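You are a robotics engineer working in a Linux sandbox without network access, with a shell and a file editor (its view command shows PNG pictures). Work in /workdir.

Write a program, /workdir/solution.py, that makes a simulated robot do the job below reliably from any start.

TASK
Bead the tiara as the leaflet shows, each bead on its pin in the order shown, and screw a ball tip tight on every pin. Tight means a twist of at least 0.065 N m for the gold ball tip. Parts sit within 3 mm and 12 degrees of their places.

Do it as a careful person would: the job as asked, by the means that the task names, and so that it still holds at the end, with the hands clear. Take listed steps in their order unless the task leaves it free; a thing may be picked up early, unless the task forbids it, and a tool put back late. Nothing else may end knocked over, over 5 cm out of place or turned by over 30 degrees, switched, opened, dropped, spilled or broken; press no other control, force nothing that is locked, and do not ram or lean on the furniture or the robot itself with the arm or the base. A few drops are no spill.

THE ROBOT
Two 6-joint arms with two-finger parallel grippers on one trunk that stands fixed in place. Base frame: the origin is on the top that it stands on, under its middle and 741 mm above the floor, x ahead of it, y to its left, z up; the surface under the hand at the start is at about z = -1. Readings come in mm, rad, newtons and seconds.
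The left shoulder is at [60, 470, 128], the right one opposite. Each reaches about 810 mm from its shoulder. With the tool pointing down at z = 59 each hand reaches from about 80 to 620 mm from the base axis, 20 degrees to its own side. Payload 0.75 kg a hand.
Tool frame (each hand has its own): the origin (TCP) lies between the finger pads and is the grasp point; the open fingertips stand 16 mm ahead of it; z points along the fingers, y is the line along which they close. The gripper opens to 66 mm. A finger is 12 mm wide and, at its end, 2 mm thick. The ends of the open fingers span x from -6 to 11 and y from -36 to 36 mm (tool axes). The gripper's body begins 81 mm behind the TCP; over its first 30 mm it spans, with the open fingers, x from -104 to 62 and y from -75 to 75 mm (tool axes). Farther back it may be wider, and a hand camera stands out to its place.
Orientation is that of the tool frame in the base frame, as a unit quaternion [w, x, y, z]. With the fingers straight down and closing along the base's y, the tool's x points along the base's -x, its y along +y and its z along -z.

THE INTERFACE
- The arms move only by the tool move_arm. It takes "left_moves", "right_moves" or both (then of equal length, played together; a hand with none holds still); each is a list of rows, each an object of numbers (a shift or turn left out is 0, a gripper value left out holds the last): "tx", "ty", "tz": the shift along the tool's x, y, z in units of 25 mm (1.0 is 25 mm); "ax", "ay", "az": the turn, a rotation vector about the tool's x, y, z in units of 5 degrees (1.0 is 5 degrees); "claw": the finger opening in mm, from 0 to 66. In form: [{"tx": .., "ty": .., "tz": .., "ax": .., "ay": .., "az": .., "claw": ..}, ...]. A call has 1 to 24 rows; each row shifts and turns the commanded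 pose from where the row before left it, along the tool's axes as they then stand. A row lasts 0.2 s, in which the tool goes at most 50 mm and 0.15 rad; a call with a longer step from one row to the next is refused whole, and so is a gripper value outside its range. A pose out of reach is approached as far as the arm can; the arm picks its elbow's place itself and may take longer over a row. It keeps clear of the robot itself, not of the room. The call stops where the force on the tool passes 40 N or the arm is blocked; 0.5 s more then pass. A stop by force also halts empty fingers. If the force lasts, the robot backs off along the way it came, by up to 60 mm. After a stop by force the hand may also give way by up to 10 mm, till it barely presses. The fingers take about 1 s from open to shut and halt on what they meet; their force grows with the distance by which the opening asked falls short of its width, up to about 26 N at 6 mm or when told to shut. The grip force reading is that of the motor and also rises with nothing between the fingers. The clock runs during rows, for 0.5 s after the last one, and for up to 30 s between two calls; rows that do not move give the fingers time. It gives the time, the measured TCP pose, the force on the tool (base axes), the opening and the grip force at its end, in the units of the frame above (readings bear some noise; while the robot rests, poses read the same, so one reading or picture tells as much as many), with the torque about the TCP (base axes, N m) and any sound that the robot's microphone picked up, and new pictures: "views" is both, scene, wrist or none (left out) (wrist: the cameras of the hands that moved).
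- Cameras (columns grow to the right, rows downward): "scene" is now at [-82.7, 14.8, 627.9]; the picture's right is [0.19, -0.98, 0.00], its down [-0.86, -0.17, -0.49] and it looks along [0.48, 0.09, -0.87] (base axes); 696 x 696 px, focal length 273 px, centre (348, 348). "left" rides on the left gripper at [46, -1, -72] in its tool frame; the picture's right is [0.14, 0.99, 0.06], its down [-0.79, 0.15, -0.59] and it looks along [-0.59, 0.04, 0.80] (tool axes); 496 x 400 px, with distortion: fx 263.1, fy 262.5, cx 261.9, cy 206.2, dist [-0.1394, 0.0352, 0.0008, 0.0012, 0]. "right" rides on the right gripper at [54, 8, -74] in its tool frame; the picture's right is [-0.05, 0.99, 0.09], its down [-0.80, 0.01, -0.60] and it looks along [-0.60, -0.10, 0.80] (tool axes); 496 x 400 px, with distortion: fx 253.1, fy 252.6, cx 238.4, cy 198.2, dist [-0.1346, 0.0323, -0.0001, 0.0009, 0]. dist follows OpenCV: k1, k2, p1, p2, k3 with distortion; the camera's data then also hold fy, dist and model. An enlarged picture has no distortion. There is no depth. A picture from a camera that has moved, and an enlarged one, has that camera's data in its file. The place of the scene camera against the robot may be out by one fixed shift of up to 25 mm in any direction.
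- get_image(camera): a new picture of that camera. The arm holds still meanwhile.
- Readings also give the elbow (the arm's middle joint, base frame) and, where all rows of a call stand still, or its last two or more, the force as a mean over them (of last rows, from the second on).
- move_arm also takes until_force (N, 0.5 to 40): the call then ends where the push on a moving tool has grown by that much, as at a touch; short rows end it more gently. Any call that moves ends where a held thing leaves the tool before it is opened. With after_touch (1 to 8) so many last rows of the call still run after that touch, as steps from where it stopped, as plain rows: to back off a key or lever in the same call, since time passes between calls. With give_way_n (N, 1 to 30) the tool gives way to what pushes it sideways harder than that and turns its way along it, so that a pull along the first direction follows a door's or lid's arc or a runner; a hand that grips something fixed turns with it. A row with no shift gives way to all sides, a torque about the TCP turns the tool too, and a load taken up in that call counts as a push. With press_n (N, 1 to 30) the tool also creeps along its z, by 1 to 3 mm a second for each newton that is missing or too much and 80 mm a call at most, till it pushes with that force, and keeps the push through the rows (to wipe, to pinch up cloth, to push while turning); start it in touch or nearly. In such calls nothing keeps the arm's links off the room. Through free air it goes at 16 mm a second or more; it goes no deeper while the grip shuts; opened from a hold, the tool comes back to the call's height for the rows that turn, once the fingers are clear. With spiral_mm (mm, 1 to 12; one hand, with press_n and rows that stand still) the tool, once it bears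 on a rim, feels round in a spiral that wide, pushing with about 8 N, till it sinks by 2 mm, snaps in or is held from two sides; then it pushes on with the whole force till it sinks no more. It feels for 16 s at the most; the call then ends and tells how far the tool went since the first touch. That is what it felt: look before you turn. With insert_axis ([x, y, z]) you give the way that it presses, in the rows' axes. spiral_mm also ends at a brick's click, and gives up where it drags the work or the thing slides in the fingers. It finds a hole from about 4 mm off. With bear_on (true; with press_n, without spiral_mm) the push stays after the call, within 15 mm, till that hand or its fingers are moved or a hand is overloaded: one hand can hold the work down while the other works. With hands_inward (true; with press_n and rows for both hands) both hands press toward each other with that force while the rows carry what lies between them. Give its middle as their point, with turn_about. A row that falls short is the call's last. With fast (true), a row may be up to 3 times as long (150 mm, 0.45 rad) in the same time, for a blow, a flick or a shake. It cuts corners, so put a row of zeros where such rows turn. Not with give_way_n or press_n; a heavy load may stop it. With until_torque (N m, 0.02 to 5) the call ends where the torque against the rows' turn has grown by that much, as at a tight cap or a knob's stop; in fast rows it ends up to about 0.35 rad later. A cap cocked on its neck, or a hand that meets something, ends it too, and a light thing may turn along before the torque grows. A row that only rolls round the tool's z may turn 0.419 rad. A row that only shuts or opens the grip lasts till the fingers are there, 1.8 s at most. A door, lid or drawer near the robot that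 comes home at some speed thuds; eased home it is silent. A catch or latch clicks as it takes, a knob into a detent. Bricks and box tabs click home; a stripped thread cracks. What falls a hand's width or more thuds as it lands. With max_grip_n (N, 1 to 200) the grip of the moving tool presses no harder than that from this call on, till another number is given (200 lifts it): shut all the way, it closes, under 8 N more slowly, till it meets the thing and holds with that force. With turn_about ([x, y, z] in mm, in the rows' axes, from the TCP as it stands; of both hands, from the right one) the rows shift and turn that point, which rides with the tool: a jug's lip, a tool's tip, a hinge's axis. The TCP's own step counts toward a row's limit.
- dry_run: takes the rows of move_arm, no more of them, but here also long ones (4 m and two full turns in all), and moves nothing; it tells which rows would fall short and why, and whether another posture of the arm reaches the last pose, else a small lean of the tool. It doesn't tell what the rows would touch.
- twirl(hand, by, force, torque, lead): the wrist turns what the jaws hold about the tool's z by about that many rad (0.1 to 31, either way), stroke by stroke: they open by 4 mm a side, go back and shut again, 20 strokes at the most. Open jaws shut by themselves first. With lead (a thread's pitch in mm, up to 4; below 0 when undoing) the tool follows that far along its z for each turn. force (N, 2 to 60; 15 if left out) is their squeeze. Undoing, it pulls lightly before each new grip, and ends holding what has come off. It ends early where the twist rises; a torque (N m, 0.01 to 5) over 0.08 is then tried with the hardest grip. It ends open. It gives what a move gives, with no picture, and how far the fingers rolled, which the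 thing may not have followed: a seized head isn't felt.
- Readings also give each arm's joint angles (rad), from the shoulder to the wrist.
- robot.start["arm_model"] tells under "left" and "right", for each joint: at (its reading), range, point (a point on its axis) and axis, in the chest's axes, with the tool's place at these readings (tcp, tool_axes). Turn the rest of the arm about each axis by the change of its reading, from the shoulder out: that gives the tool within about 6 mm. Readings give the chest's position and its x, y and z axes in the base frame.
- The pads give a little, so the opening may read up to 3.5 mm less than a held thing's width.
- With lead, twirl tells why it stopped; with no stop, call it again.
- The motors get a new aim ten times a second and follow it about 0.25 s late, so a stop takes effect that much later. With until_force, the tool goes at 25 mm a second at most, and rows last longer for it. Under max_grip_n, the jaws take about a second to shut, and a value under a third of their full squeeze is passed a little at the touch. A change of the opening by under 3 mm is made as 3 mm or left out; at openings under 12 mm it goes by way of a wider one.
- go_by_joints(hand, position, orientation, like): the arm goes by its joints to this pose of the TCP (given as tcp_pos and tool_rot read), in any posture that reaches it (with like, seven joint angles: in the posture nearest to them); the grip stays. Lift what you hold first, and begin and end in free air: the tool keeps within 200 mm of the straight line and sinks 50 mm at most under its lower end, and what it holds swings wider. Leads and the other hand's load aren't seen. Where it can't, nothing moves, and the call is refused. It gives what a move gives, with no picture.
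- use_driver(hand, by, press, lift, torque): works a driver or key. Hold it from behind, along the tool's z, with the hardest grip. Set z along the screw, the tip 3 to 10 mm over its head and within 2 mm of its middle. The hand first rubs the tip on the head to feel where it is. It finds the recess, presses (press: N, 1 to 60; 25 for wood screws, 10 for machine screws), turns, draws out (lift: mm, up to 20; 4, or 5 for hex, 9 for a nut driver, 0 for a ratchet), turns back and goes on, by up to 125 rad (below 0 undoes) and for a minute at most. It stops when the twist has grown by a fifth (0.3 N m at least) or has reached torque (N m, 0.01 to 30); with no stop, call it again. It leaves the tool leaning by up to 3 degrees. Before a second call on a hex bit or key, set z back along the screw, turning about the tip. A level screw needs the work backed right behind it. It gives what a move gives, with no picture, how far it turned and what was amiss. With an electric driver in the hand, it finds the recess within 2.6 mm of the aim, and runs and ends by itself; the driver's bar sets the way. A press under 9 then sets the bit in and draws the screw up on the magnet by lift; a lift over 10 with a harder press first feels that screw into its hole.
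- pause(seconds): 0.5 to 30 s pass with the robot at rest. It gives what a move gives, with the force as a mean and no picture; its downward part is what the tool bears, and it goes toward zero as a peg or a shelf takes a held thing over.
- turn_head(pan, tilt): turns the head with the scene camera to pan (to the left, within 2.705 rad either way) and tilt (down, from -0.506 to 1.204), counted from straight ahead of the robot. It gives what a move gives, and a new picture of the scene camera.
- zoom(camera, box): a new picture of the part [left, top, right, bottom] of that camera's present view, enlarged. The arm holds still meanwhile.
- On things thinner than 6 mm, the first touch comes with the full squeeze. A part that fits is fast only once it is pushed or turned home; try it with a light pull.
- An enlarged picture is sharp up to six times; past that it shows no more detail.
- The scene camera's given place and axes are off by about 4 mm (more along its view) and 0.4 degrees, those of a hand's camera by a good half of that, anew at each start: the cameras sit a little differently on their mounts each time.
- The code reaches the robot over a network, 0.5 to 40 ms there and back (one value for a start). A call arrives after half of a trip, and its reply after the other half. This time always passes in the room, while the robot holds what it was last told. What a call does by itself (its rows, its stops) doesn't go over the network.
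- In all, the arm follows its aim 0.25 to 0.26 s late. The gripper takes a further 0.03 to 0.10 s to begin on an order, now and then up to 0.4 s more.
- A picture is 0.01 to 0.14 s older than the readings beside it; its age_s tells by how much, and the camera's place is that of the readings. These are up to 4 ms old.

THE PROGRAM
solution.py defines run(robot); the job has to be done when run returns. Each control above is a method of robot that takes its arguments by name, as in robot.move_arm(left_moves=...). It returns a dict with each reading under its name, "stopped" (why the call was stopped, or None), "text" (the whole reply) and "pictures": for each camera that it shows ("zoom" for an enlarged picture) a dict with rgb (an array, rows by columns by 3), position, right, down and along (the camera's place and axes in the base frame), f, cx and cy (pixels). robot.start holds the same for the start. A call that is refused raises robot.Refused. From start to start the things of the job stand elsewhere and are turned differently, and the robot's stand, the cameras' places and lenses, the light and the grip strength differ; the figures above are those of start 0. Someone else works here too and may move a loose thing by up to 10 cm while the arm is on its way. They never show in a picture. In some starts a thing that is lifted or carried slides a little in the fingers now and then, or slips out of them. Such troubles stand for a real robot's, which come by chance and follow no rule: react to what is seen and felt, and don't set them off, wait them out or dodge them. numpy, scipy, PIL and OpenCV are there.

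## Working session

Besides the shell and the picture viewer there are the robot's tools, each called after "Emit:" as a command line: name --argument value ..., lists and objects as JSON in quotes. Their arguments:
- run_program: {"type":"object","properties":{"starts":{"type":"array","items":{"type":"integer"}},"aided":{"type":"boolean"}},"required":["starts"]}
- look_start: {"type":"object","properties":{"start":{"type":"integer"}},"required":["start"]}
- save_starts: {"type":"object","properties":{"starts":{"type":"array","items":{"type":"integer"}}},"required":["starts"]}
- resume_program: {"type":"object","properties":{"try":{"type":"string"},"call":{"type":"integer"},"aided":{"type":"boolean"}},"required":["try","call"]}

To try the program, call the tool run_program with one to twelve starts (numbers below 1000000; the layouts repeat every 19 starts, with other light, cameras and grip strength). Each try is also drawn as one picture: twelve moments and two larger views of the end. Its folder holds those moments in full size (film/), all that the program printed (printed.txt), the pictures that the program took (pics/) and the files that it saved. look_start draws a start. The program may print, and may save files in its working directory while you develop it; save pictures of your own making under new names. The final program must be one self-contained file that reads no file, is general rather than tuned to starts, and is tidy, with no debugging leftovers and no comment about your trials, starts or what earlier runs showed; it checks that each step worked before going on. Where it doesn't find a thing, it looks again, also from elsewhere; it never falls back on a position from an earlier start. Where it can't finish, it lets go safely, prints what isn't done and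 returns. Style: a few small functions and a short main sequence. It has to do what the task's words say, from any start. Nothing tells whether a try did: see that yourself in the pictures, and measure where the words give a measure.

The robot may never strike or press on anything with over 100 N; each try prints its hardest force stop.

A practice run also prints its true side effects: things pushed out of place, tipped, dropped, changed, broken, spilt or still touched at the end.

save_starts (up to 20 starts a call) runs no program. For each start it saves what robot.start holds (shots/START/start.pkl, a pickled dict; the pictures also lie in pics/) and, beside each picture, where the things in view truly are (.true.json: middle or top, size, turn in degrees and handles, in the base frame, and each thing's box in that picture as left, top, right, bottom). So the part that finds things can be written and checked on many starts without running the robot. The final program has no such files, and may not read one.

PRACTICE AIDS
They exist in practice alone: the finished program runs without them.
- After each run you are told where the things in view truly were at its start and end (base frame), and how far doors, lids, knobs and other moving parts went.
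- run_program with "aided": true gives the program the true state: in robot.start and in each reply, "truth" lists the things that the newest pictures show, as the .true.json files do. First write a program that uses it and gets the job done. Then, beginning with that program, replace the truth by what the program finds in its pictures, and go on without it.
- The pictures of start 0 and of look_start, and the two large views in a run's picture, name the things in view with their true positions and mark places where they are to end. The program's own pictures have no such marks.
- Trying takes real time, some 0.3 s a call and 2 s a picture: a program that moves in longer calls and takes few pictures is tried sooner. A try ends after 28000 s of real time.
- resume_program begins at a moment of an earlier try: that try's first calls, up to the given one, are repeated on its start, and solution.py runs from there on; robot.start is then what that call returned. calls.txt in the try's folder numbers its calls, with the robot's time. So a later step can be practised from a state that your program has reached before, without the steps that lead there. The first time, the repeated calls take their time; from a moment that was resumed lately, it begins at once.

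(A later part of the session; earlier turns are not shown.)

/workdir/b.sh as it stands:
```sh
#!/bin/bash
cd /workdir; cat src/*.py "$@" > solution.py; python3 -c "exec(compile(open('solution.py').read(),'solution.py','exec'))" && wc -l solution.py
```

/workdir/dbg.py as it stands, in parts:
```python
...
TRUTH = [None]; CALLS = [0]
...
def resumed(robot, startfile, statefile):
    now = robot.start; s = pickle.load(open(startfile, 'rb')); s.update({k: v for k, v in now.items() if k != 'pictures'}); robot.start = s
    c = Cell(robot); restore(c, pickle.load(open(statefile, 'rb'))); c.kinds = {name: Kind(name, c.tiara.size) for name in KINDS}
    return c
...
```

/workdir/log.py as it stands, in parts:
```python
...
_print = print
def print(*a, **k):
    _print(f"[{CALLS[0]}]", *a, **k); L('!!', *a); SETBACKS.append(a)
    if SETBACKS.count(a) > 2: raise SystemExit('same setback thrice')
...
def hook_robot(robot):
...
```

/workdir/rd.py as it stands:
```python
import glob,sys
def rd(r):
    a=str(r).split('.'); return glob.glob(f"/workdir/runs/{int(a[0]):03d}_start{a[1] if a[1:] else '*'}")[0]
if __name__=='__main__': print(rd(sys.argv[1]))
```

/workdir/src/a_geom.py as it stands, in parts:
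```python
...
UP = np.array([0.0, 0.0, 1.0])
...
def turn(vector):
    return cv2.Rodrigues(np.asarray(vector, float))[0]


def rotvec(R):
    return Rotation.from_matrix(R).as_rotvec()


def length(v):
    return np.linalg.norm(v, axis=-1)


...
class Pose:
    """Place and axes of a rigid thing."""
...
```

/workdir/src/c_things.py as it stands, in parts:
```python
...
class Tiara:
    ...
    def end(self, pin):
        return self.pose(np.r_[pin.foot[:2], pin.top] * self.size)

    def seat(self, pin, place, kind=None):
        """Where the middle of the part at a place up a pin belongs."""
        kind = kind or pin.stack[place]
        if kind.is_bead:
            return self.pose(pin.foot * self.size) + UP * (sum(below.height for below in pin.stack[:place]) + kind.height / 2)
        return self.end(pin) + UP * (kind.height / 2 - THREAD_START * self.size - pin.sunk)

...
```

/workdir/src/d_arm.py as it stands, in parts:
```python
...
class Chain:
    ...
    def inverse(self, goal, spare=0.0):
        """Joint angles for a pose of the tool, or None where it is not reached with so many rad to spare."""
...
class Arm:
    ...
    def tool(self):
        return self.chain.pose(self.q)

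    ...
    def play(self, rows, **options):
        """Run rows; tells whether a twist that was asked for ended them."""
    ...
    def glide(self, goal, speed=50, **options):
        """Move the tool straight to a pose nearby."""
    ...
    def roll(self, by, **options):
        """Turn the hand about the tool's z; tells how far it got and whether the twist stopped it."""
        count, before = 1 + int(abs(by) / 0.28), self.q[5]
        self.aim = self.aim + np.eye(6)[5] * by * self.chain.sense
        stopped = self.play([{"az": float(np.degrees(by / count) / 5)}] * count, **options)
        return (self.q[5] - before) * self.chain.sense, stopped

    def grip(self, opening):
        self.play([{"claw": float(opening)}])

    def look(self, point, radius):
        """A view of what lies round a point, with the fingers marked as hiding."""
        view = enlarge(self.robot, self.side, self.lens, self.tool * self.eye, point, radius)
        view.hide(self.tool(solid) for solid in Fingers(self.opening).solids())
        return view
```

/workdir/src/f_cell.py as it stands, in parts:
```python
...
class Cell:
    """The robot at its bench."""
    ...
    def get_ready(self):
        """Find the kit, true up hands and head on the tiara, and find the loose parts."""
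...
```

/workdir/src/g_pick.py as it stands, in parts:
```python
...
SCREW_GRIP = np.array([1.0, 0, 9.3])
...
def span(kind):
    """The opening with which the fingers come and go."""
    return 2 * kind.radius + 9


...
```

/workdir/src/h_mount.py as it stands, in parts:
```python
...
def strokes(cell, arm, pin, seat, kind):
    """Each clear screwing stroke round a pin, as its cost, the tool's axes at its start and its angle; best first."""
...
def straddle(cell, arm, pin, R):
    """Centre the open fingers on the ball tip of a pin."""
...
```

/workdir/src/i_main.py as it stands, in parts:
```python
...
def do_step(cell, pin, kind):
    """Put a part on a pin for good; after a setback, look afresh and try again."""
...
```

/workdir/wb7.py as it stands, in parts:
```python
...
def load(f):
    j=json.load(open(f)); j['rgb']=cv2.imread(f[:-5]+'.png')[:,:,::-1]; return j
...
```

```bash
cd /workdir; ls runs/057_start1912/v07[45]*; cat > e6.py <<'X'


def run(robot):
    import glob
    d = '/workdir/runs/057_start1912/'; CALLS[0] = 241
    robot = hook_robot(robot); cell = resumed(robot, d + 'start.pkl', d + 'step93.pkl'); T = cell.tiara
    v = pickle.load(open(glob.glob(d + 'v075*.pkl')[0], 'rb')); T.pose = Pose(*v['tiara'][:2])
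    pin, kind = T.pins[0], cell.kinds['ball tip']; pin.stack = [cell.kinds['blue bead'], kind]; pin.sunk = 2.44
    arm = min(cell.arms, key=lambda a: length(a.tool.p - T.end(pin))); R = turn(np.cross(arm.tool.axis, -UP)) @ arm.tool.R; S = dict(y=None, total=1172, w=0)
    def yaw():
        arm.look(T.end(pin), 70); t = {t['name'].split()[-1]: t for t in sorted(TRUTH[0], key=lambda t: -length(t['centre'] - T.end(pin)))}
        y = t['tip']['yaw'] - t['band']['yaw']; d = 0 if S['y'] is None else (S['y'] - y + 180) % 360 - 180; S['y'] = y; S['total'] += d; S['p'] = np.array(t['band']['centre']); return d
    def rows(by, step, **k):
        count, before = 1 + int(abs(by) / step), arm.q[5]
        arm.aim = arm.aim + np.eye(6)[5] * by * arm.chain.sense
        try: arm.play([{"az": float(np.degrees(by / count) / 5)}] * count, **k)
        except Setback as e: _print('(left)', end='')
        return (arm.q[5] - before) * arm.chain.sense
    def trial(by=0.95, grip=(1, 0, 6), step=0.28, tilt=(0, 0, 0), **k):
        SCREW_GRIP[:] = grip; Rt = R @ turn(tilt); straddle(cell, arm, pin, Rt)
        if abs(arm.tool.inverse()(T.seat(pin, 1))[2] - grip[2]) > 0.7 or length(rotvec(Rt.T @ arm.tool.R)[:2]) > 0.04: arm.glide(Pose(T.seat(pin, 1) - Rt @ SCREW_GRIP, Rt))
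        arm.grip(0); S['w'] = arm.opening; S['d'] = arm.tool.inverse()(T.seat(pin, 1))
        a = rows(by, step, **k); arm.grip(span(kind)); arm.roll(-a); yaw()
        return f"{S['total']:.0f}({S['d'][0]:.1f},{S['d'][2]:.1f})"
    yaw()
    for name, k in VARIANTS:
        for _ in range(4):
            if S['total'] > 1165: trial(-0.95, grip=(1, 0, 5.5))
        p, start = S['p'], S['total']
        _print(name, f'{start:.0f}', *[trial(**k) for _ in range(4)], 'slid', (S['p'] - p)[:2])
VARIANTS = [('base', {}), ('z5', dict(grip=(1, 0, 5))), ('x3.3', dict(grip=(3.3, 0, 5.5))), ('x-1', dict(grip=(-1, 0, 5.5))), ('fast', dict(grip=(1, 0, 5.5), step=0.44, by=0.87, fast=True)),
            ('slow', dict(grip=(1, 0, 5.5), step=0.06)), ('tiltx', dict(grip=(1, 0, 6), tilt=(0.1, 0, 0))), ('tilty', dict(grip=(1, 0, 4), tilt=(0, 0.2, 0))), ('z7', dict(grip=(3.3, 0, 7.5)))]
X
./b.sh dbg.py log.py e6.py
```

```text
runs/057_start1912/v074_l_sight_top.pkl
runs/057_start1912/v074_l_sight_top.png
runs/057_start1912/v075_l_yaw.pkl
runs/057_start1912/v075_l_yaw.png
1678 solution.py
```

Emit:
resume_program --try "057_start1912" --call 241 --aided true

```text
start 1912: the program ran to its end; ended at 754 s after 453 calls; force stops 0; side effects: none; picture: runs/058_start1912/film.png
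truly, at the start (base frame, mm): large purple bead middle [219.0, -119.0, 12.0], turned 79.0 degrees; white bead middle [348.0, -97.0, 9.0], turned 161.0 degrees; red bead middle [363.0, -11.0, 10.0], turned -112.0 degrees; long blue bead middle [195.0, -141.0, 9.0], turned -115.0 degrees; red bead middle [270.0, 293.0, 10.0], turned -169.0 degrees; white bead middle [201.0, 106.0, 9.0], turned 138.0 degrees; red bead middle [386.0, 205.0, 10.0], turned -98.0 degrees; white bead middle [177.0, 4.0, 9.0], turned 108.0 degrees; long blue bead middle [34.0, -120.0, -1.0], turned -156.0 degrees; long blue bead middle [363.0, 277.0, 9.0], turned 7.0 degrees; gold ball tip middle [363.0, 143.0, 10.0], turned 52.0 degrees; gold ball tip middle [129.0, -74.0, -1.0], turned -114.0 degrees; gold ball tip middle [122.0, 209.0, 0.0], turned 99.0 degrees; gold ball tip middle [138.0, 40.0, 0.0], turned -20.0 degrees; gold ball tip middle [395.0, 168.0, 0.0], turned -38.0 degrees; tiara band middle [285.0, 45.0, 46.0], turned -89.0 degrees
truly, at the end (base frame, mm): large purple bead middle [221.0, -123.0, 12.0], turned 79.0 degrees; white bead middle [350.0, -101.0, 9.0], turned 161.0 degrees; red bead middle [366.0, -15.0, 10.0], turned -112.0 degrees; long blue bead middle [195.0, -146.0, 9.0], turned -145.0 degrees; red bead middle [272.0, 289.0, 10.0], turned -169.0 degrees; white bead middle [203.0, 102.0, 9.0], turned 138.0 degrees; red bead middle [388.0, 201.0, 10.0], turned -98.0 degrees; white bead middle [179.0, 0.0, 9.0], turned 108.0 degrees; long blue bead middle [34.0, -120.0, -1.0], turned -156.0 degrees; long blue bead middle [280.0, 101.0, 29.0], turned -83.0 degrees; gold ball tip middle [365.0, 139.0, 10.0], turned 52.0 degrees; gold ball tip middle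 [129.0, -74.0, -1.0], turned -114.0 degrees; gold ball tip middle [281.0, 101.0, 46.0], turned 152.0 degrees; gold ball tip middle [138.0, 40.0, 0.0], turned -20.0 degrees; gold ball tip middle [397.0, 168.0, 0.0], turned -37.0 degrees; tiara band middle [287.0, 42.0, 46.0], turned -92.0 degrees
base 1121 1174(1.7,7.3) 1220(1.0,6.3) 1227(0.9,5.9) 1228(-0.5,6.0) slid [-1.  1.]
z5 1125 1159(1.8,5.2) 1179(0.8,5.5) 1198(0.7,5.5) 1202(0.2,5.4) slid [-1.  2.]
x3.3 1121 1164(3.8,6.1) 1200(2.9,5.0) 1217(2.8,5.2) 1227(3.7,5.3) slid [-2.  1.]
x-1 1124 1162(-0.9,5.2) 1183(-1.2,5.5) 1209(-0.1,5.5) 1211(-1.0,5.3) slid [0. 1.]
fast 1124 1161(1.7,5.6) 1179(1.4,5.6) 1197(0.9,5.1) 1198(1.0,5.5) slid [-1.  2.]
slow 1121 1162(1.0,4.8) 1179(1.1,4.9) 1212(0.4,4.8) 1231(1.2,5.8) slid [-2.  2.]
tiltx 1124 1160(1.6,5.8) 1199(0.7,5.4) 1218(0.9,6.3) 1226(1.2,6.1) slid [-1.  2.]
tilty 1123 1159(1.5,5.2) 1177(0.5,3.8) 1197(1.0,4.3) 1202(0.6,5.0) slid [0. 2.]
z7 1123 1173(3.7,7.8) 1202(2.3,6.9) 1203(3.6,6.7) 1204(3.2,7.1) slid [-1.  2.]
```

```bash
cd /workdir; cat > tz.py <<'X'
import glob,re,numpy as np
rows=[]
for f in sorted(glob.glob('/workdir/runs/0[3-5]*/log.txt')):
    tot=0; name=None; z=[]; size=None
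    for l in open(f):
        m=re.search(r'calibrated \[.*?\] ([0-9.]+)',l)
        if m: size=float(m[1])
        m=re.search(r'STEP ball tip (.*)',l)
        if m: name,tot,z=m[1],0,[]
        if 'start False' in l: tot=0
        m=re.search(r'stroke (-?\d+)/(\d+) (STOP)?',l)
        if m and name:
            tot+=int(m[1])
            if m[3] and not z: z=[tot]
        m=re.search(r'tight true\[ *(\S+) +(\S+) +(\S+) *\]',l)
        if m and z and size: rows.append((name.split()[-1],z[0],float(m[3]),size,f.split('/')[3]))
for k in ('inner','outer','centre'):
    A=np.array([r[1:4] for r in rows if r[0]==k]); sunk=(7.7-2.8)*A[:,2]-A[:,1]
    print(k,len(A),'turn',A[:,0].mean().round(),A[:,0].std().round(),'sunk',sunk.mean().round(2),sunk.std().round(2),'slope per turn',(np.polyfit(A[:,0],sunk,1)[0]*360).round(2))
import collections
D=collections.defaultdict(list)
for r in rows: D[r[4]].append(f"{r[1]}:{(4.9*r[3]-r[2]):.1f}")
for k in list(D)[-16:]: print(k,*D[k])
X
python3 tz.py
```

```text
inner 26 turn 1112.0 172.0 sunk 2.78 0.92 slope per turn -0.58
outer 26 turn 1107.0 171.0 sunk 2.52 1.05 slope per turn -0.76
centre 13 turn 1129.0 183.0 sunk 3.81 0.97 slope per turn -0.51
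046_start112 1058:2.6 1038:2.6 1032:1.4 1035:1.4 1044:3.6
046_start132 1282:2.3 1281:2.3 1281:2.3 1291:2.3 1302:3.4
046_start78 950:0.8 910:0.8 914:1.3 910:1.3 939:1.9
046_start79 1293:2.4 1277:2.4 1299:1.5 1284:1.5 1290:3.1
046_start80 962:4.1 955:4.1 981:4.5 951:4.5 995:5.8
046_start81 1059:2.3 1038:2.3 1020:2.1 1032:2.1 1058:3.9
046_start82 1266:2.1 1248:2.1 1281:2.4 1271:2.4 1262:3.2
046_start83 930:3.8 925:3.8 912:4.2 913:4.2 912:4.8
046_start85 1300:3.2 1325:3.2 1314:2.7 1280:2.7 1295:3.7
046_start87 1281:2.3 1288:2.3 1302:2.2 1301:2.2 1288:3.3
046_start89 917:4.5 899:4.5 917:4.2 903:4.2 925:5.3
046_start92 907:2.9 891:2.9 913:1.8 915:1.8 910:3.4
053_start1912 1397:2.8 1248:2.8 1316:2.1 1203:2.1 1453:4.1
```

```bash
cd /workdir; python3 ty.py 053_start1912; grep -h "reply" runs/05[4-8]*/log.txt | cut -c1-200 | head; for r in 054 055 056; do echo $r; head -2 runs/${r}_start1912/calls.txt; grep -c . runs/${r}_start1912/calls.txt; python3 - <<X
import glob,pickle,numpy as np
for f in sorted(glob.glob('/workdir/runs/${r}_start1912/v*.pkl'))[:26]:
    v=pickle.load(open(f,'rb')); T=v.get('truth') or []
    near=[t for t in T if np.linalg.norm(np.subtract(t['centre'][:2],[249,82]))<10 or 'band' in t['name']]
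    print(f.split('/')[-1][:12],np.round(v['tool'][0],1),round(v['q'][5],2),*[(t['name'].split()[0][:3],*[int(c) for c in t['centre']],int(t['yaw']),t.get('tilt')) for t in near])
X
done | cut -c1-190
```

```text
art1912 1553/1556 | 1167/1168 | ?/1185 | 1177/1179 | 1550/1567
054
1 2.2 s move_arm
2 5.9 s move_arm
627
v000_l_sight [245.4  78.9  65.1] -0.14 ('red', 250, 83, 28, -175, 0) ('whi', 250, 82, 42, 99, 0) ('gol', 249, 82, 55, 10, 0) ('tia', 286, 46, 46, -92, 0)
v001_l_sight [245.   78.3  64.1] -0.13 ('red', 250, 83, 28, -175, 0) ('whi', 250, 82, 42, 99, 0) ('gol', 249, 82, 55, 10, 0) ('tia', 286, 46, 46, -92, 0)
v002_l_yaw.p [244.9  78.2  64.1] -0.13 ('red', 250, 82, 28, -175, 0) ('whi', 249, 82, 42, 99, 0) ('gol', 249, 82, 55, 10, 0) ('tia', 286, 46, 46, -92, 0)
v003_l_yaw.p [244.2  79.1  64. ] -0.92 ('red', 249, 83, 28, -176, 0) ('whi', 249, 83, 42, 98, 0) ('gol', 249, 83, 55, 8, 0) ('tia', 285, 46, 46, -92, 0)
v004_l_sight [242.9  78.   64.2] -0.16 ('red', 249, 83, 28, -176, 0) ('whi', 249, 83, 42, 98, 0) ('gol', 249, 83, 55, 8, 0) ('tia', 285, 46, 46, -92, 0)
v005_l_sight [244.3  77.6  65.8] -0.14 ('red', 249, 83, 28, -176, 0) ('whi', 249, 83, 42, 98, 0) ('gol', 249, 83, 55, 8, 0) ('tia', 285, 46, 46, -92, 0)
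v006_l_yaw.p [244.5  79.2  64.7] -0.13 ('red', 249, 83, 28, -176, 0) ('whi', 249, 83, 42, 98, 0) ('gol', 249, 83, 55, 8, 0) ('tia', 285, 46, 46, -92, 0)
v007_l_yaw.p [243.9  79.   64.9] -0.91 ('red', 249, 83, 28, -177, 0) ('whi', 249, 83, 42, 97, 0) ('gol', 249, 83, 55, 7, 0) ('tia', 285, 46, 46, -92, 0)
v008_l_sight [244.9  79.6  64.7] -0.16 ('red', 249, 83, 28, -177, 0) ('whi', 249, 83, 42, 97, 0) ('gol', 249, 83, 55, 7, 0) ('tia', 285, 46, 46, -92, 0)
v009_l_sight [245.5  76.4  63.9] -0.13 ('red', 249, 83, 28, -177, 0) ('whi', 249, 83, 42, 97, 0) ('gol', 249, 83, 55, 7, 0) ('tia', 285, 46, 46, -92, 0)
v010_l_yaw.p [245.4  76.3  63.9] -0.13 ('red', 250, 83, 28, -176, 0) ('whi', 249, 83, 42, 97, 0) ('gol', 249, 83, 55, 7, 0) ('tia', 285, 46, 46, -92, 0)
v011_l_yaw.p [241.8  74.7  64.2] -0.91 ('red', 250, 83, 28, -177, 0) ('whi', 249, 83, 42, 97, 0) ('gol', 249, 83, 55, 6, 0) ('tia', 285, 46, 46, -92, 0)
v012_l_sight [244.6  75.9  64.9] -0.15 ('red', 250, 83, 28, -177, 0) ('whi', 249, 83, 42, 97, 0) ('gol', 249, 83, 55, 6, 0) ('tia', 285, 46, 46, -92, 0)
v013_l_sight [244.3  78.1  62.1] -0.14 ('red', 250, 83, 28, -177, 0) ('whi', 249, 83, 42, 97, 0) ('gol', 249, 83, 55, 6, 0) ('tia', 285, 46, 46, -92, 0)
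v014_l_yaw.p [244.3  78.5  62. ] -0.14 ('red', 249, 83, 28, -176, 0) ('whi', 249, 83, 42, 97, 0) ('gol', 249, 83, 55, 7, 0) ('tia', 285, 46, 46, -92, 0)
v015_l_yaw.p [244.2  78.3  62.1] -0.92 ('red', 250, 83, 28, -178, 0) ('whi', 249, 83, 42, 96, 0) ('gol', 249, 83, 55, -12, 0) ('tia', 286, 46, 46, -92, 0)
v016_l_sight [245.3  78.6  62.1] -0.16 ('red', 250, 83, 28, -178, 0) ('whi', 250, 82, 42, 96, 0) ('gol', 249, 82, 55, -12, 0) ('tia', 286, 46, 46, -92, 0)
v017_l_sight [245.   78.1  58.6] -0.13 ('red', 250, 83, 28, -178, 0) ('whi', 250, 82, 42, 96, 0) ('gol', 249, 82, 55, -12, 0) ('tia', 286, 46, 46, -92, 0)
v018_l_yaw.p [245.1  77.5  58.6] -0.14 ('red', 250, 83, 28, -177, 0) ('whi', 249, 82, 42, 96, 0) ('gol', 249, 82, 55, -12, 0) ('tia', 286, 46, 46, -92, 0)
v019_l_yaw.p [244.3  77.6  58.4] -0.92 ('red', 250, 83, 28, 170, 0) ('whi', 250, 82, 42, 53, 0) ('gol', 249, 82, 55, -17, 0) ('tia', 286, 46, 46, -92, 0)
v020_l_sight [245.2  78.4  57.1] -0.15 ('red', 250, 83, 28, 170, 0) ('whi', 250, 82, 42, 53, 0) ('gol', 249, 82, 55, -17, 0) ('tia', 286, 46, 46, -92, 0)
v021_l_sight [244.4  77.9  67.1] -0.13 ('red', 250, 83, 28, 170, 0) ('whi', 250, 82, 42, 53, 0) ('gol', 249, 82, 55, -17, 0) ('tia', 286, 46, 46, -92, 0)
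v022_l_yaw.p [243.9  77.7  67.1] -0.14 ('red', 249, 82, 28, 170, 0) ('whi', 248, 82, 42, 54, 0) ('gol', 248, 82, 55, -16, 0) ('tia', 285, 46, 46, -91, 0)
v023_l_yaw.p [244.   78.9  67.3] -0.94 ('red', 250, 83, 28, 169, 0) ('whi', 249, 83, 42, 52, 0) ('gol', 249, 83, 55, -18, 0) ('tia', 285, 46, 46, -92, 0)
055
1 2.2 s move_arm
2 5.9 s move_arm
726
v000_l_sight [245.4  78.9  65.1] -0.14 ('red', 250, 83, 28, -175, 0) ('whi', 250, 82, 42, 99, 0) ('gol', 249, 82, 55, 10, 0) ('tia', 286, 46, 46, -92, 0)
v001_l_sight [243.5  78.4  63.3] -0.15 ('red', 250, 83, 28, -175, 0) ('whi', 250, 82, 42, 99, 0) ('gol', 249, 82, 55, 10, 0) ('tia', 286, 46, 46, -92, 0)
v002_l_sight [244.4  78.   62.9] -0.14 ('red', 250, 83, 28, -175, 0) ('whi', 250, 82, 42, 99, 0) ('gol', 249, 82, 55, 10, 0) ('tia', 286, 46, 46, -92, 0)
v003_l_sight [245.6  77.4  65.8] -0.15 ('red', 250, 83, 28, -175, 0) ('whi', 250, 82, 42, 99, 0) ('gol', 249, 82, 55, 10, 0) ('tia', 286, 46, 46, -92, 0)
v004_l_sight [246.1  77.3  65.9] -0.15 ('red', 250, 83, 28, -175, 0) ('whi', 250, 82, 42, 99, 0) ('gol', 249, 82, 55, 10, 0) ('tia', 286, 46, 46, -92, 0)
v005_l_sight [246.   78.7  64.5] -0.15 ('red', 250, 83, 28, -175, 0) ('whi', 250, 82, 42, 99, 0) ('gol', 249, 82, 55, 10, 0) ('tia', 286, 46, 46, -92, 0)
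v006_l_sight [246.   78.3  64.3] -0.15 ('red', 250, 83, 28, -175, 0) ('whi', 250, 82, 42, 99, 0) ('gol', 249, 82, 55, 10, 0) ('tia', 286, 46, 46, -92, 0)
v007_l_yaw.p [245.8  78.1  64.9] -0.16 ('red', 250, 83, 28, -175, 0) ('whi', 250, 82, 42, 99, 0) ('gol', 249, 82, 55, 10, 0) ('tia', 286, 46, 46, -92, 0)
v008_l_sight [245.8  78.1  64.9] -0.16 ('red', 250, 83, 28, -175, 0) ('whi', 250, 82, 42, 99, 0) ('gol', 249, 82, 55, 10, 0) ('tia', 286, 46, 46, -92, 0)
v009_l_sight [245.8  78.1  64.9] -0.16 ('red', 250, 83, 28, -175, 0) ('whi', 250, 82, 42, 99, 0) ('gol', 249, 82, 55, 10, 0) ('tia', 286, 46, 46, -92, 0)
v010_l_sight [244.1  76.9  64.9] -0.17 ('red', 250, 83, 28, -175, 0) ('whi', 250, 83, 42, 99, 0) ('gol', 250, 83, 55, 10, 0) ('tia', 286, 46, 46, -92, 0)
v011_l_sight [246.3  77.2  65.5] -0.15 ('red', 250, 82, 28, -175, 0) ('whi', 250, 82, 42, 99, 0) ('gol', 250, 82, 55, 10, 0) ('tia', 287, 45, 46, -91, 0)
v012_l_sight [246.6  76.3  65.6] -0.17 ('red', 250, 82, 28, -175, 0) ('whi', 250, 82, 42, 99, 0) ('gol', 250, 82, 55, 9, 0) ('tia', 287, 46, 46, -91, 0)
v013_l_sight [244.9  78.   64.7] -0.16 ('red', 250, 83, 28, -176, 0) ('whi', 249, 83, 42, 98, 0) ('gol', 249, 83, 55, 8, 0) ('tia', 285, 46, 46, -92, 0)
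v014_l_sight [244.3  77.8  64.7] -0.18 ('red', 250, 83, 28, -176, 0) ('whi', 249, 83, 42, 97, 0) ('gol', 249, 83, 55, 7, 0) ('tia', 285, 46, 46, -92, 0)
v015_l_sight [244.8  79.1  64.7] -0.2 ('red', 250, 83, 28, -176, 0) ('whi', 249, 83, 42, 97, 0) ('gol', 249, 83, 55, 7, 0) ('tia', 285, 46, 46, -92, 0)
v016_l_yaw.p [244.3  79.3  64.7] -0.21 ('red', 250, 83, 28, -177, 0) ('whi', 249, 83, 42, 97, 0) ('gol', 249, 83, 55, 6, 0) ('tia', 285, 46, 46, -92, 0)
v017_l_sight [244.3  79.3  64.7] -0.21 ('red', 250, 83, 28, -177, 0) ('whi', 249, 83, 42, 97, 0) ('gol', 249, 83, 55, 6, 0) ('tia', 285, 46, 46, -92, 0)
v018_l_sight [245.4  79.3  63.2] -0.14 ('red', 250, 83, 28, -177, 0) ('whi', 249, 83, 42, 97, 0) ('gol', 249, 83, 55, 6, 0) ('tia', 285, 46, 46, -92, 0)
v019_l_sight [244.6  80.6  63.4] -0.13 ('red', 249, 83, 28, -176, 0) ('whi', 249, 82, 42, 98, 0) ('gol', 249, 83, 55, 7, 0) ('tia', 285, 46, 46, -92, 0)
v020_l_sight [244.8  79.6  62.5] -0.13 ('red', 250, 83, 28, -177, 0) ('whi', 249, 83, 42, 97, 0) ('gol', 249, 83, 55, 6, 0) ('tia', 285, 46, 46, -92, 0)
v021_l_sight [244.3  77.3  64.5] -0.16 ('red', 250, 83, 28, -177, 0) ('whi', 249, 83, 42, 97, 0) ('gol', 249, 83, 55, 5, 0) ('tia', 285, 46, 46, -92, 0)
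v022_l_sight [245.3  79.   62.4] -0.15 ('red', 250, 83, 28, -177, 0) ('whi', 249, 83, 42, 97, 0) ('gol', 249, 83, 55, 5, 0) ('tia', 285, 46, 46, -92, 0)
v023_l_sight [245.1  79.9  62. ] -0.16 ('red', 250, 82, 28, -177, 0) ('whi', 249, 82, 42, 96, 0) ('gol', 249, 82, 55, -16, 0) ('tia', 286, 45, 46, -92, 0)
v024_l_sight [245.3  76.2  65.6] -0.16 ('red', 250, 83, 28, -177, 0) ('whi', 250, 82, 42, 96, 0) ('gol', 250, 82, 55, -16, 0) ('tia', 286, 46, 46, -92, 0)
v025_l_yaw.p [244.8  78.1  63.2] -0.17 ('red', 250, 83, 28, -178, 0) ('whi', 250, 83, 42, 96, 0) ('gol', 250, 83, 55, -16, 0) ('tia', 286, 46, 46, -92, 0)
056
1 2.2 s move_arm
2 5.9 s move_arm
663
v000_l_sight [245.4  78.9  65.1] -0.14 ('red', 250, 83, 28, -175, 0) ('whi', 250, 82, 42, 99, 0) ('gol', 249, 82, 55, 10, 0) ('tia', 286, 46, 46, -92, 0)
v001_l_sight [245.1  78.   59.6] -0.13 ('red', 250, 83, 28, -175, 0) ('whi', 250, 82, 42, 99, 0) ('gol', 249, 82, 55, 10, 0) ('tia', 286, 46, 46, -92, 0)
v002_l_yaw.p [243.8  77.9  60.2] -0.15 ('red', 249, 82, 28, -179, 0) ('whi', 249, 82, 42, 93, 0) ('gol', 249, 82, 55, -41, 0) ('tia', 286, 45, 46, -92, 0)
v003_l_sight [243.8  77.9  60.2] -0.15 ('red', 249, 82, 28, -179, 0) ('whi', 249, 82, 42, 93, 0) ('gol', 249, 82, 55, -41, 0) ('tia', 286, 45, 46, -92, 0)
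v004_l_yaw.p [242.9  77.9  60.6] -0.17 ('red', 249, 83, 28, 178, 0) ('whi', 249, 82, 42, 89, 0) ('gol', 249, 83, 55, -94, 0) ('tia', 285, 46, 46, -92, 0)
v005_l_sight [242.9  77.9  60.6] -0.17 ('red', 249, 83, 28, 178, 0) ('whi', 249, 82, 42, 89, 0) ('gol', 249, 83, 55, -94, 0) ('tia', 285, 46, 46, -92, 0)
v006_l_yaw.p [245.6  79.1  61.3] -0.15 ('red', 249, 83, 28, 174, 0) ('whi', 249, 83, 42, 85, 0) ('gol', 249, 83, 55, -149, 0) ('tia', 285, 46, 46, -92, 0)
v007_l_sight [245.6  79.1  61.3] -0.15 ('red', 249, 83, 28, 174, 0) ('whi', 249, 83, 42, 85, 0) ('gol', 249, 83, 55, -149, 0) ('tia', 285, 46, 46, -92, 0)
v008_l_yaw.p [244.3  79.3  61.2] -0.14 ('red', 250, 83, 28, 172, 0) ('whi', 249, 83, 42, 84, 0) ('gol', 249, 83, 55, 170, 0) ('tia', 286, 46, 46, -92, 0)
v009_l_sight [244.3  79.3  61.2] -0.14 ('red', 250, 83, 28, 172, 0) ('whi', 249, 83, 42, 84, 0) ('gol', 249, 83, 55, 170, 0) ('tia', 286, 46, 46, -92, 0)
v010_l_yaw.p [243.9  79.2  61.3] -0.13 ('red', 249, 83, 28, 172, 0) ('whi', 249, 82, 42, 83, 0) ('gol', 249, 82, 55, 161, 0) ('tia', 285, 46, 46, -92, 0)
v011_l_sight [243.9  79.2  61.3] -0.13 ('red', 249, 83, 28, 172, 0) ('whi', 249, 82, 42, 83, 0) ('gol', 249, 82, 55, 161, 0) ('tia', 285, 46, 46, -92, 0)
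v012_l_yaw.p [244.5  77.3  63.5] -0.14 ('red', 250, 83, 28, 172, 0) ('whi', 249, 82, 42, 83, 0) ('gol', 249, 82, 55, 161, 0) ('tia', 285, 46, 46, -92, 0)
v013_l_sight [244.5  77.3  63.5] -0.14 ('red', 250, 83, 28, 172, 0) ('whi', 249, 82, 42, 83, 0) ('gol', 249, 82, 55, 161, 0) ('tia', 285, 46, 46, -92, 0)
v014_l_yaw.p [244.1  78.5  61.1] -0.13 ('red', 250, 83, 28, 170, 0) ('whi', 249, 83, 42, 81, 0) ('gol', 249, 83, 55, 128, 0) ('tia', 286, 46, 46, -92, 0)
v015_l_sight [244.1  78.5  61.1] -0.13 ('red', 250, 83, 28, 170, 0) ('whi', 249, 83, 42, 81, 0) ('gol', 249, 83, 55, 128, 0) ('tia', 286, 46, 46, -92, 0)
v016_l_yaw.p [244.4  78.7  61.1] -0.13 ('red', 249, 83, 28, 169, 0) ('whi', 249, 83, 42, 81, 0) ('gol', 249, 83, 55, 123, 0) ('tia', 285, 46, 46, -92, 0)
v017_l_sight [244.4  78.7  61.1] -0.13 ('red', 249, 83, 28, 169, 0) ('whi', 249, 83, 42, 81, 0) ('gol', 249, 83, 55, 123, 0) ('tia', 285, 46, 46, -92, 0)
v018_l_yaw.p [244.4  78.9  61.1] -0.11 ('red', 250, 83, 28, 169, 0) ('whi', 249, 83, 42, 80, 0) ('gol', 249, 83, 55, 119, 0) ('tia', 285, 46, 46, -92, 0)
v019_l_sight [244.4  78.9  61.1] -0.11 ('red', 250, 83, 28, 169, 0) ('whi', 249, 83, 42, 80, 0) ('gol', 249, 83, 55, 119, 0) ('tia', 285, 46, 46, -92, 0)
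v020_l_yaw.p [243.8  78.4  61.1] -0.13 ('red', 250, 83, 28, 167, 0) ('whi', 249, 83, 42, 78, 0) ('gol', 249, 83, 55, 109, 0) ('tia', 285, 46, 46, -92, 0)
v021_l_sight [243.8  78.4  61.1] -0.13 ('red', 250, 83, 28, 167, 0) ('whi', 249, 83, 42, 78, 0) ('gol', 249, 83, 55, 109, 0) ('tia', 285, 46, 46, -92, 0)
v022_l_yaw.p [243.8  78.7  61.3] -0.13 ('red', 250, 83, 28, 167, 0) ('whi', 249, 83, 42, 78, 0) ('gol', 249, 83, 55, 105, 0) ('tia', 285, 46, 46, -92, 0)
v023_l_sight [243.8  78.7  61.3] -0.13 ('red', 250, 83, 28, 167, 0) ('whi', 249, 83, 42, 78, 0) ('gol', 249, 83, 55, 105, 0) ('tia', 285, 46, 46, -92, 0)
v024_l_yaw.p [244.3  78.4  60.8] -0.14 ('red', 250, 83, 28, 167, 0) ('whi', 249, 83, 42, 78, 0) ('gol', 249, 83, 55, 106, 0) ('tia', 285, 46, 46, -92, 0)
v025_l_sight [244.3  78.4  60.8] -0.14 ('red', 250, 83, 28, 167, 0) ('whi', 249, 83, 42, 78, 0) ('gol', 249, 83, 55, 106, 0) ('tia', 285, 46, 46, -92, 0)
```

```bash
cd /workdir; cat > e7.py <<'X'


def run(robot):
    pickle.dump(robot.start, open('start.pkl', 'wb')); cell = Cell(hook_robot(robot)); cell.get_ready(); T = cell.tiara
    pin, kind = T.pins[1], cell.kinds['ball tip']; do_step(cell, pin, cell.kinds['red bead']); do_step(cell, pin, cell.kinds['white bead'])
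    globals()['finish'] = lambda *a: None; do_step(cell, pin, kind)
    arm = min(cell.arms, key=lambda a: length(a.tool.p - T.end(pin))); _, R, arc = strokes(cell, arm, pin, T.seat(pin, 2) - UP * 4, kind)[0]; S = dict(y=None, total=min(np.degrees(arc), 74), w=0)
    def yaw():
        arm.look(T.end(pin), 70); t = {t['name'].split()[-1]: t for t in sorted(TRUTH[0], key=lambda t: -length(t['centre'] - T.end(pin)))}
        y = t['tip']['yaw'] - t['band']['yaw']; d = 0 if S['y'] is None else (S['y'] - y + 180) % 360 - 180; S['y'] = y; S['total'] += d
        pin.sunk = min(0.9 * (S['total'] - 74) / 360, 2.5); return d
    def trial(th, by, depth):
        SCREW_GRIP[2] = depth; straddle(cell, arm, pin, R)
        if abs(arm.tool.inverse()(T.seat(pin, 2))[2] - depth) > 0.6 and S['total'] > 800: arm.glide(Pose(T.seat(pin, 2) - R @ SCREW_GRIP, R))
        arm.grip(0); S['w'] = arm.opening; S['F'] = arm.reply[arm.side + '_grip_force']; S['d'] = arm.tool.inverse()(T.seat(pin, 2))[2]; q = arm.q[5]
        try: a, stop = arm.roll(by, until_torque=th)
        except Setback: a, stop = (arm.q[5] - q) * arm.chain.sense, False
        arm.grip(span(kind)); arm.roll(-a)
        return yaw(), np.degrees(a), stop
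    def undo():
        nonlocal R
        R0, by = R, min(arc, 1.6); R = R0 @ turn([0, 0, by]); trial(3, -by, 5); R = R0
    SCREW_GRIP[2] = 5; straddle(cell, arm, pin, R); yaw(); th, out, stalls = 0.02, [], 0
    for _ in range(50):
        d, a, stop = trial(th, min(arc, 2.5) if th < 0.025 else 0.6, 5); out.append(f"{S['total']:.0f}" + f"(S{th:.2f})" * stop + f"[{a - d:.0f}]" * int(a - d > 5)); th += 0.01 * stop; stalls += a - d > 25 and th > 0.05
        if stalls > 1 or th > 0.145: break
    _print('ramp', round(arc, 2), S, *out, flush=True); seat = float(next(o for o in out if 'S0.03' in o).split('(')[0])
    for _ in range(6):
        if S['total'] > seat: undo()
    for depth in (9.3, 8, 7, 6, 5, 4):
        out = []
        for _ in range(6):
            d, a, stop = trial(0.16, 0.95, depth); out.append(f"{S['total']:.0f}({S['d']:.1f})" + 'S' * stop)
            if d < 8: break
        _print(depth, *out, 'w', S['w'], flush=True)
X
./b.sh dbg.py log.py e7.py
```

```text
1681 solution.py
```

Emit:
run_program --starts '[1912,1923]' --aided true

```text
start 1912: the program ran to its end; ended at 654 s after 592 calls; force stops 0; side effects: none; picture: runs/059_start1912/film.png
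truly, at the start (base frame, mm): large purple bead middle [219.0, -119.0, 12.0], turned 79.0 degrees; white bead middle [348.0, -97.0, 9.0], turned 161.0 degrees; red bead middle [363.0, -11.0, 10.0], turned -112.0 degrees; long blue bead middle [195.0, -141.0, 9.0], turned -115.0 degrees; red bead middle [270.0, 293.0, 10.0], turned -169.0 degrees; white bead middle [201.0, 106.0, 9.0], turned 138.0 degrees; red bead middle [386.0, 205.0, 10.0], turned -98.0 degrees; white bead middle [177.0, 4.0, 9.0], turned 108.0 degrees; long blue bead middle [34.0, -120.0, -1.0], turned -156.0 degrees; long blue bead middle [363.0, 277.0, 9.0], turned 7.0 degrees; gold ball tip middle [363.0, 143.0, 10.0], turned 52.0 degrees; gold ball tip middle [129.0, -74.0, -1.0], turned -114.0 degrees; gold ball tip middle [122.0, 209.0, 0.0], turned 99.0 degrees; gold ball tip middle [138.0, 40.0, 0.0], turned -20.0 degrees; gold ball tip middle [395.0, 168.0, 0.0], turned -38.0 degrees; tiara band middle [285.0, 45.0, 46.0], turned -89.0 degrees
truly, at the end (base frame, mm): large purple bead middle [219.0, -119.0, 12.0], turned 79.0 degrees; white bead middle [348.0, -97.0, 9.0], turned 161.0 degrees; red bead middle [364.0, -11.0, 10.0], turned -112.0 degrees; long blue bead middle [193.0, -143.0, 9.0], turned -145.0 degrees; red bead middle [249.0, 83.0, 28.0], turned 120.0 degrees; white bead middle [249.0, 83.0, 42.0], turned 143.0 degrees; red bead middle [386.0, 205.0, 10.0], turned -98.0 degrees; white bead middle [178.0, 4.0, 9.0], turned 108.0 degrees; long blue bead middle [34.0, -120.0, -1.0], turned -156.0 degrees; long blue bead middle [366.0, 277.0, 9.0], turned 11.0 degrees; gold ball tip middle [363.0, 143.0, 10.0], turned 52.0 degrees; gold ball tip middle [129.0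, -74.0, -1.0], turned -114.0 degrees; gold ball tip middle [249.0, 83.0, 55.0], turned 122.0 degrees; gold ball tip middle [138.0, 40.0, 0.0], turned -20.0 degrees; gold ball tip middle [395.0, 168.0, 0.0], turned -38.0 degrees; tiara band middle [285.0, 46.0, 46.0], turned -92.0 degrees
ramp 1.57 {'y': -70.0, 'total': 1378.0, 'w': 12.2, 'F': 20.8, 'd': np.float64(4.574081434067168)} 162 252 341 431 522 612 701 746(S0.02) 780 813 842 877 911 936[9] 944(S0.03) 976 1016 1051 1084 1111[6] 1149 1183 1200[17] 1229(S0.04) 1244[19] 1266(S0.05) 1268(S0.06)[15] 1273(S0.07)[17] 1280(S0.08)[20] 1312 1331[15] 1364 1365(S0.09)[24] 1372(S0.10)[23] 1375[30] 1378[30]
9.3 997(9.8) 1051(9.1) 1104(9.0) 1158(9.9) 1184(9.7) 1190(9.4) w 12.2
8 1191(9.6) w 12.2
7 1191(7.5) w 12.2
6 1219(5.8) 1232(6.6) 1259(6.4) 1274(6.2) 1274(6.5) w 12.2
5 1305(4.8) 1350(5.3) 1393(5.7) 1419(4.5) 1429(4.6) 1439(5.3) w 11.6
4 1454(5.4) 1454(4.1) w 12.2

start 1923: the program ran to its end; ended at 608 s after 554 calls; force stops 0; side effects: none; picture: runs/059_start1923/film.png
truly, at the start (base frame, mm): large purple bead middle [434.0, 167.0, 14.0], turned 123.0 degrees; white bead middle [183.0, -7.0, 0.0], turned -31.0 degrees; red bead middle [313.0, 135.0, 13.0], turned 75.0 degrees; long blue bead middle [330.0, -131.0, 12.0], turned -7.0 degrees; red bead middle [457.0, 289.0, 13.0], turned -55.0 degrees; white bead middle [269.0, 208.0, 11.0], turned 142.0 degrees; red bead middle [372.0, 282.0, 13.0], turned -157.0 degrees; white bead middle [447.0, 68.0, 11.0], turned -60.0 degrees; long blue bead middle [292.0, -246.0, 12.0], turned -171.0 degrees; long blue bead middle [197.0, 36.0, 0.0], turned 106.0 degrees; gold ball tip middle [207.0, -190.0, 12.0], turned -37.0 degrees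; gold ball tip middle [231.0, 41.0, 12.0], turned 116.0 degrees; gold ball tip middle [210.0, 237.0, 1.0], turned -29.0 degrees; gold ball tip middle [328.0, 179.0, 12.0], turned -158.0 degrees; gold ball tip middle [245.0, 0.0, 12.0], turned -106.0 degrees; tiara band middle [343.0, 25.0, 51.0], turned -97.0 degrees
truly, at the end (base frame, mm): large purple bead middle [433.0, 167.0, 14.0], turned 123.0 degrees; white bead middle [183.0, -7.0, 0.0], turned -31.0 degrees; red bead middle [312.0, 135.0, 13.0], turned 75.0 degrees; long blue bead middle [327.0, -130.0, 12.0], turned 171.0 degrees; red bead middle [456.0, 289.0, 13.0], turned -55.0 degrees; white bead middle [309.0, 72.0, 47.0], turned 132.0 degrees; red bead middle [309.0, 73.0, 32.0], turned 49.0 degrees; white bead middle [447.0, 68.0, 11.0], turned -60.0 degrees; long blue bead middle [289.0, -247.0, 12.0], turned -171.0 degrees; long blue bead middle [197.0, 36.0, 0.0], turned 106.0 degrees; gold ball tip middle [206.0, -190.0, 12.0], turned -37.0 degrees; gold ball tip middle [231.0, 41.0, 12.0], turned 116.0 degrees; gold ball tip middle [210.0, 237.0, 1.0], turned -29.0 degrees; gold ball tip middle [308.0, 72.0, 61.0], turned -59.0 degrees; gold ball tip middle [245.0, 1.0, 12.0], turned -106.0 degrees; tiara band middle [342.0, 26.0, 51.0], turned -100.0 degrees
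ramp 1.57 {'y': 52.0, 'total': 1162.0, 'w': 13.2, 'F': 33.2, 'd': np.float64(5.464815286028681)} 164 207(S0.02) 241 275 298(S0.03)[5] 332 366 394[6] 432 467 501 531 550(S0.04) 582 615 651 684 710[8] 746 783 816 843[7] 883 922 953(S0.05) 969(S0.06)[11] 999 1007(S0.07)[11] 1027[14] 1061(S0.08) 1070(S0.09) 1098(S0.10) 1109(S0.11)[21] 1114(S0.12) 1146(S0.13) 1154[26] 1162(S0.14)
9.3 686(9.4) 739(10.4) 790(9.6) 843(10.0) 897(9.7) 953(7.0) w 12.4
8 967(8.3)S 969(9.3)S w 13.2
7 1017(6.6) 1070(6.4) 1070(9.3) w 12.8
6 1124(6.4) 1164(6.0)S 1171(6.3)S w 12.4
5 1171(3.7)S w 13.2
4 1173(4.8)S w 12.8
```

```bash
cd /workdir; cat > ts.py <<'X'
# per stroke: where the tip sat in the tool, width, hand turn, true turn of tip and of the beads
import glob,re,sys,pickle,numpy as np
from rd import rd
d=rd(sys.argv[1]); V={int(f.split('/')[-1][1:4]):f for f in glob.glob(d+'/v???_[lr]*.pkl')}
def Y(n):
    v=pickle.load(open(V[n],'rb')); T=v['truth'] or []; b=[t['yaw'] for t in T if 'band' in t['name']]
    near=sorted([t for t in T if np.linalg.norm(np.subtract(t['centre'][:2],v['point'][:2]))<12 and 'band' not in t['name']],key=lambda t:-t['centre'][2])
    return np.array([t['yaw']-b[0] for t in near]),v
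ys=sorted(n for n in V if 'yaw' in V[n]); tot=float(sys.argv[2]); lo=float(sys.argv[3])
for l in open(d+'/log.txt'):
    m=re.search(r'v(\d+) .*stroke (-?\d+)/(\d+) (STOP)? ?drift (\[.*?\]) w (\S+) F (\[.*?\])',l)
    if not m or int(m[1])<ys[0]: continue
    n=int(m[1]); a=[k for k in ys if k<=n][-1]; b=[k for k in ys if k>n][0]; (ya,_),(yb,v)=Y(a),Y(b)
    if 'last' in dir(): tot+=(last-ya[0]+340)%360-340
    dy=(ya-yb+180)%360-180; tot+=dy[0]; last=yb[0]; p=(np.array(v['point'])+[0,0,4.9*v['tiara'][2]-2.5]-v['tool'][0])@v['tool'][1]
    hy=np.degrees(np.arctan2(v['tool'][1][1,1],v['tool'][1][0,1])); by=[t['yaw'] for t in v['truth'] if 'band' in t['name']][0]
    if tot>lo: print(f"{tot:5.0f} hand {m[2]:>3}{'S' if m[4] else ' '} turn",dy.astype(int),'at',p.round(1),'w',m[6],'phase',round((ya[0]+by-hy)%180),'dz',m[5].strip('[]').split()[-1],'Fz',m[7].split()[-1][:-1])
X
python3 ts.py 59.1912 74 1000
```

```text
 1016 hand  34  turn [40 34  3] at [ 0.  -0.4  4.8] w 11.6 phase 33 dz 0.6 Fz 6.0
 1051 hand  34  turn [35 -1  0] at [3.2 1.1 7.8] w 11.9 phase 174 dz 1.2 Fz 0.7
 1084 hand  34  turn [33 10  1] at [-1.5  0.4  2.5] w 11.9 phase 139 dz 0. Fz 8.1
 1111 hand  33  turn [27 31  3] at [2.4 0.5 6.2] w 11.6 phase 106 dz 0.6 Fz 6.3
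 1149 hand  34  turn [38 14  1] at [0.4 0.4 5.7] w 11.6 phase 78 dz 0.1 Fz 0.5
 1183 hand  34  turn [34 18  8] at [ 2.1 -0.2  4.9] w 12.2 phase 40 dz 0.2 Fz 3.4
 1200 hand  34  turn [17  1  1] at [2.2 0.3 6.2] w 11.6 phase 5 dz 0.1 Fz 1.8
 1229 hand  23S turn [29  9  1] at [-1.2 -0.3  5.7] w 11.6 phase 166 dz 0.9 Fz 1.3
 1244 hand  34  turn [15  0  1] at [ 1.1 -1.   7.9] w 11.6 phase 138 dz 0.4 Fz 0.3
 1266 hand  19S turn [22  1  1] at [-0.7  0.6  3.8] w 11.9 phase 121 dz 0.1 Fz 4.6
 1268 hand  17S turn [ 2  0 -1] at [1.9 0.8 7.1] w 11.6 phase 100 dz 0.5 Fz -1.2
 1273 hand  22S turn [5 0 1] at [1.4 0.8 6.1] w 11.6 phase 98 dz 0.1 Fz 0.3
 1280 hand  27S turn [7 2 1] at [0.7 0.2 4.8] w 11.6 phase 93 dz 0.1 Fz 5.9
 1312 hand  33  turn [32  3  3] at [0.8 1.  4.3] w 12.2 phase 87 dz -0.2 Fz 5.9
 1331 hand  34  turn [19  1  1] at [2.4 0.1 7. ] w 11.6 phase 54 dz 0.7 Fz 0.1
 1364 hand  34  turn [33  3  3] at [1.5 0.6 6.1] w 11.9 phase 36 dz 0.2 Fz 0.1
 1365 hand  25S turn [1 0 0] at [2.8 1.3 6.7] w 11.6 phase 2 dz -0. Fz -1.1
 1372 hand  30S turn [7 1 2] at [0.1 0.3 4.5] w 11.6 phase 1 dz -0.1 Fz 1.9
 1375 hand  33  turn [3 2 2] at [3.1 1.1 5.6] w 11.6 phase 175 dz 0.8 Fz 0.7
 1378 hand  33  turn [3 2 1] at [-0.8  0.5  3.6] w 11.6 phase 172 dz -0.2 Fz 3.6
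 1301 hand  89  turn [-77  -3  -3] at [ 0.5 -1.4  4.7] w 21.4 phase 77 dz 0. Fz 1.3
 1222 hand  89  turn [-79  -2  -1] at [ 1.4 -2.2  7.3] w 21.8 phase 159 dz 0.1 Fz -2.2
 1125 hand  88  turn [-97 -67  -7] at [ 0.9 -0.2  3.2] w 22.4 phase 57 dz -0. Fz 0.7
 1034 hand  88  turn [-91 -40  -2] at [ 0.3 -0.2  5.4] w 22.4 phase 153 dz -1.2 Fz -0.9
 1051 hand  54  turn [54  0  0] at [0.1 1.4 9.3] w 11.9 phase 13 dz 0. Fz 1.1
 1104 hand  54  turn [53  0  0] at [ 1.3  0.6 10.1] w 12.2 phase 139 dz 0.3 Fz 0.9
 1158 hand  54  turn [54  0  0] at [ 0.9 -0.7  9.7] w 12.2 phase 87 dz -0.1 Fz -0.3
 1184 hand  54  turn [26  0  0] at [ 0.7  0.3 10.3] w 12.2 phase 29 dz 0.1 Fz -0.1
 1190 hand  53  turn [6 1 0] at [0.5 0.7 9.5] w 12.2 phase 3 dz 0. Fz 0.1
 1191 hand  54  turn [1 0 1] at [ 2.6 -2.   9.6] w 12.2 phase 177 dz 0.1 Fz 1.6
 1191 hand  54  turn [0 0 0] at [0.4 1.6 6.2] w 12.2 phase 176 dz -0.8 Fz 0.7
 1219 hand  54  turn [28  0  0] at [ 1.8 -0.3  6.6] w 11.6 phase 176 dz 0.8 Fz 0.4
 1232 hand  54  turn [13  1  1] at [ 0.3 -0.   6.3] w 11.9 phase 147 dz -0.3 Fz -0.5
 1259 hand  54  turn [27  1  0] at [0.7 0.4 6.2] w 11.6 phase 135 dz -0.2 Fz -0.8
 1274 hand  54  turn [15  0  1] at [ 0.7 -0.4  6.3] w 11.9 phase 109 dz 0. Fz 1.1
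 1274 hand  54  turn [ 0  0 -1] at [-0.1  0.2  6. ] w 11.9 phase 94 dz -0.3 Fz -0.6
 1305 hand  54  turn [31  2  3] at [ 2.8 -0.3  5.6] w 11.6 phase 93 dz 0.5 Fz 0.8
 1350 hand  54  turn [45  3  2] at [0.7 2.5 3.2] w 11.6 phase 63 dz 0. Fz 3.3
 1393 hand  53  turn [43  3  3] at [ 2.3 -0.4  6.9] w 11.6 phase 17 dz 0.9 Fz -0.4
 1419 hand  54  turn [26  3  3] at [-0.5  1.9  1.7] w 12.2 phase 154 dz -0.2 Fz 4.9
 1429 hand  54  turn [10  3  3] at [0.5 1.  2.9] w 11.9 phase 128 dz 0.2 Fz 4.4
 1439 hand  53  turn [10  2  2] at [2.3 1.3 7.6] w 11.6 phase 118 dz 1.9 Fz -0.2
 1454 hand  54  turn [15  1  1] at [ 3.8 -0.4  6.9] w 11.9 phase 108 dz 0.8 Fz 0.4
 1454 hand  54  turn [0 1 1] at [-0.5 -1.   2.8] w 11.9 phase 92 dz 0.1 Fz 3.9
```

```bash
cd /workdir; python3 ts.py 58.1912 1172 1000; python3 - <<'X'
import json,glob
for f in sorted(glob.glob('/workdir/shots/12/pics/*scene.true.json'))[:1]:
    T=json.load(open(f)); T=T if isinstance(T,list) else T.get('things',T)
    seen=set()
    for t in T:
        if t['name'] not in seen and any(k in t['name'] for k in('tip','bead','band')): print(t); seen.add(t['name'])
X
```

```text
 1121 hand  54  turn [-51 -23] at [ 1.2 -0.6  5.3] w 21.4 phase 113 dz 0. Fz 0.0
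{'name': 'large purple bead', 'centre': [219.0, -119.0, 12.0], 'size': [20.0, 20.0, 18.0], 'yaw': 79.0, 'tilt': 0, 'foot_top_z': [3.0, 21.0], 'box': [428, 336, 437, 345]}
{'name': 'white bead', 'centre': [348.0, -97.0, 9.0], 'size': [14.0, 14.0, 12.0], 'yaw': 161.0, 'tilt': 0, 'foot_top_z': [3.0, 15.0], 'box': [423, 290, 430, 297]}
{'name': 'red bead', 'centre': [363.0, -11.0, 10.0], 'size': [17.0, 17.0, 15.0], 'yaw': -112.0, 'tilt': 0, 'foot_top_z': [3.0, 18.0], 'box': [389, 279, 396, 287]}
{'name': 'long blue bead', 'centre': [195.0, -141.0, 9.0], 'size': [13.0, 13.0, 18.0], 'yaw': -115.0, 'tilt': 90, 'foot_top_z': [3.0, 16.0], 'box': [436, 348, 446, 356]}
{'name': 'gold ball tip', 'centre': [363.0, 143.0, 10.0], 'size': [13.0, 13.0, 14.0], 'yaw': 52.0, 'tilt': 0, 'foot_top_z': [3.0, 17.0]}
{'name': 'tiara band', 'centre': [285.0, 45.0, 46.0], 'size': [131.0, 106.0, 86.0], 'yaw': -89.0, 'tilt': 0, 'foot_top_z': [3.0, 88.0], 'box': [340, 283, 394, 325]}
```

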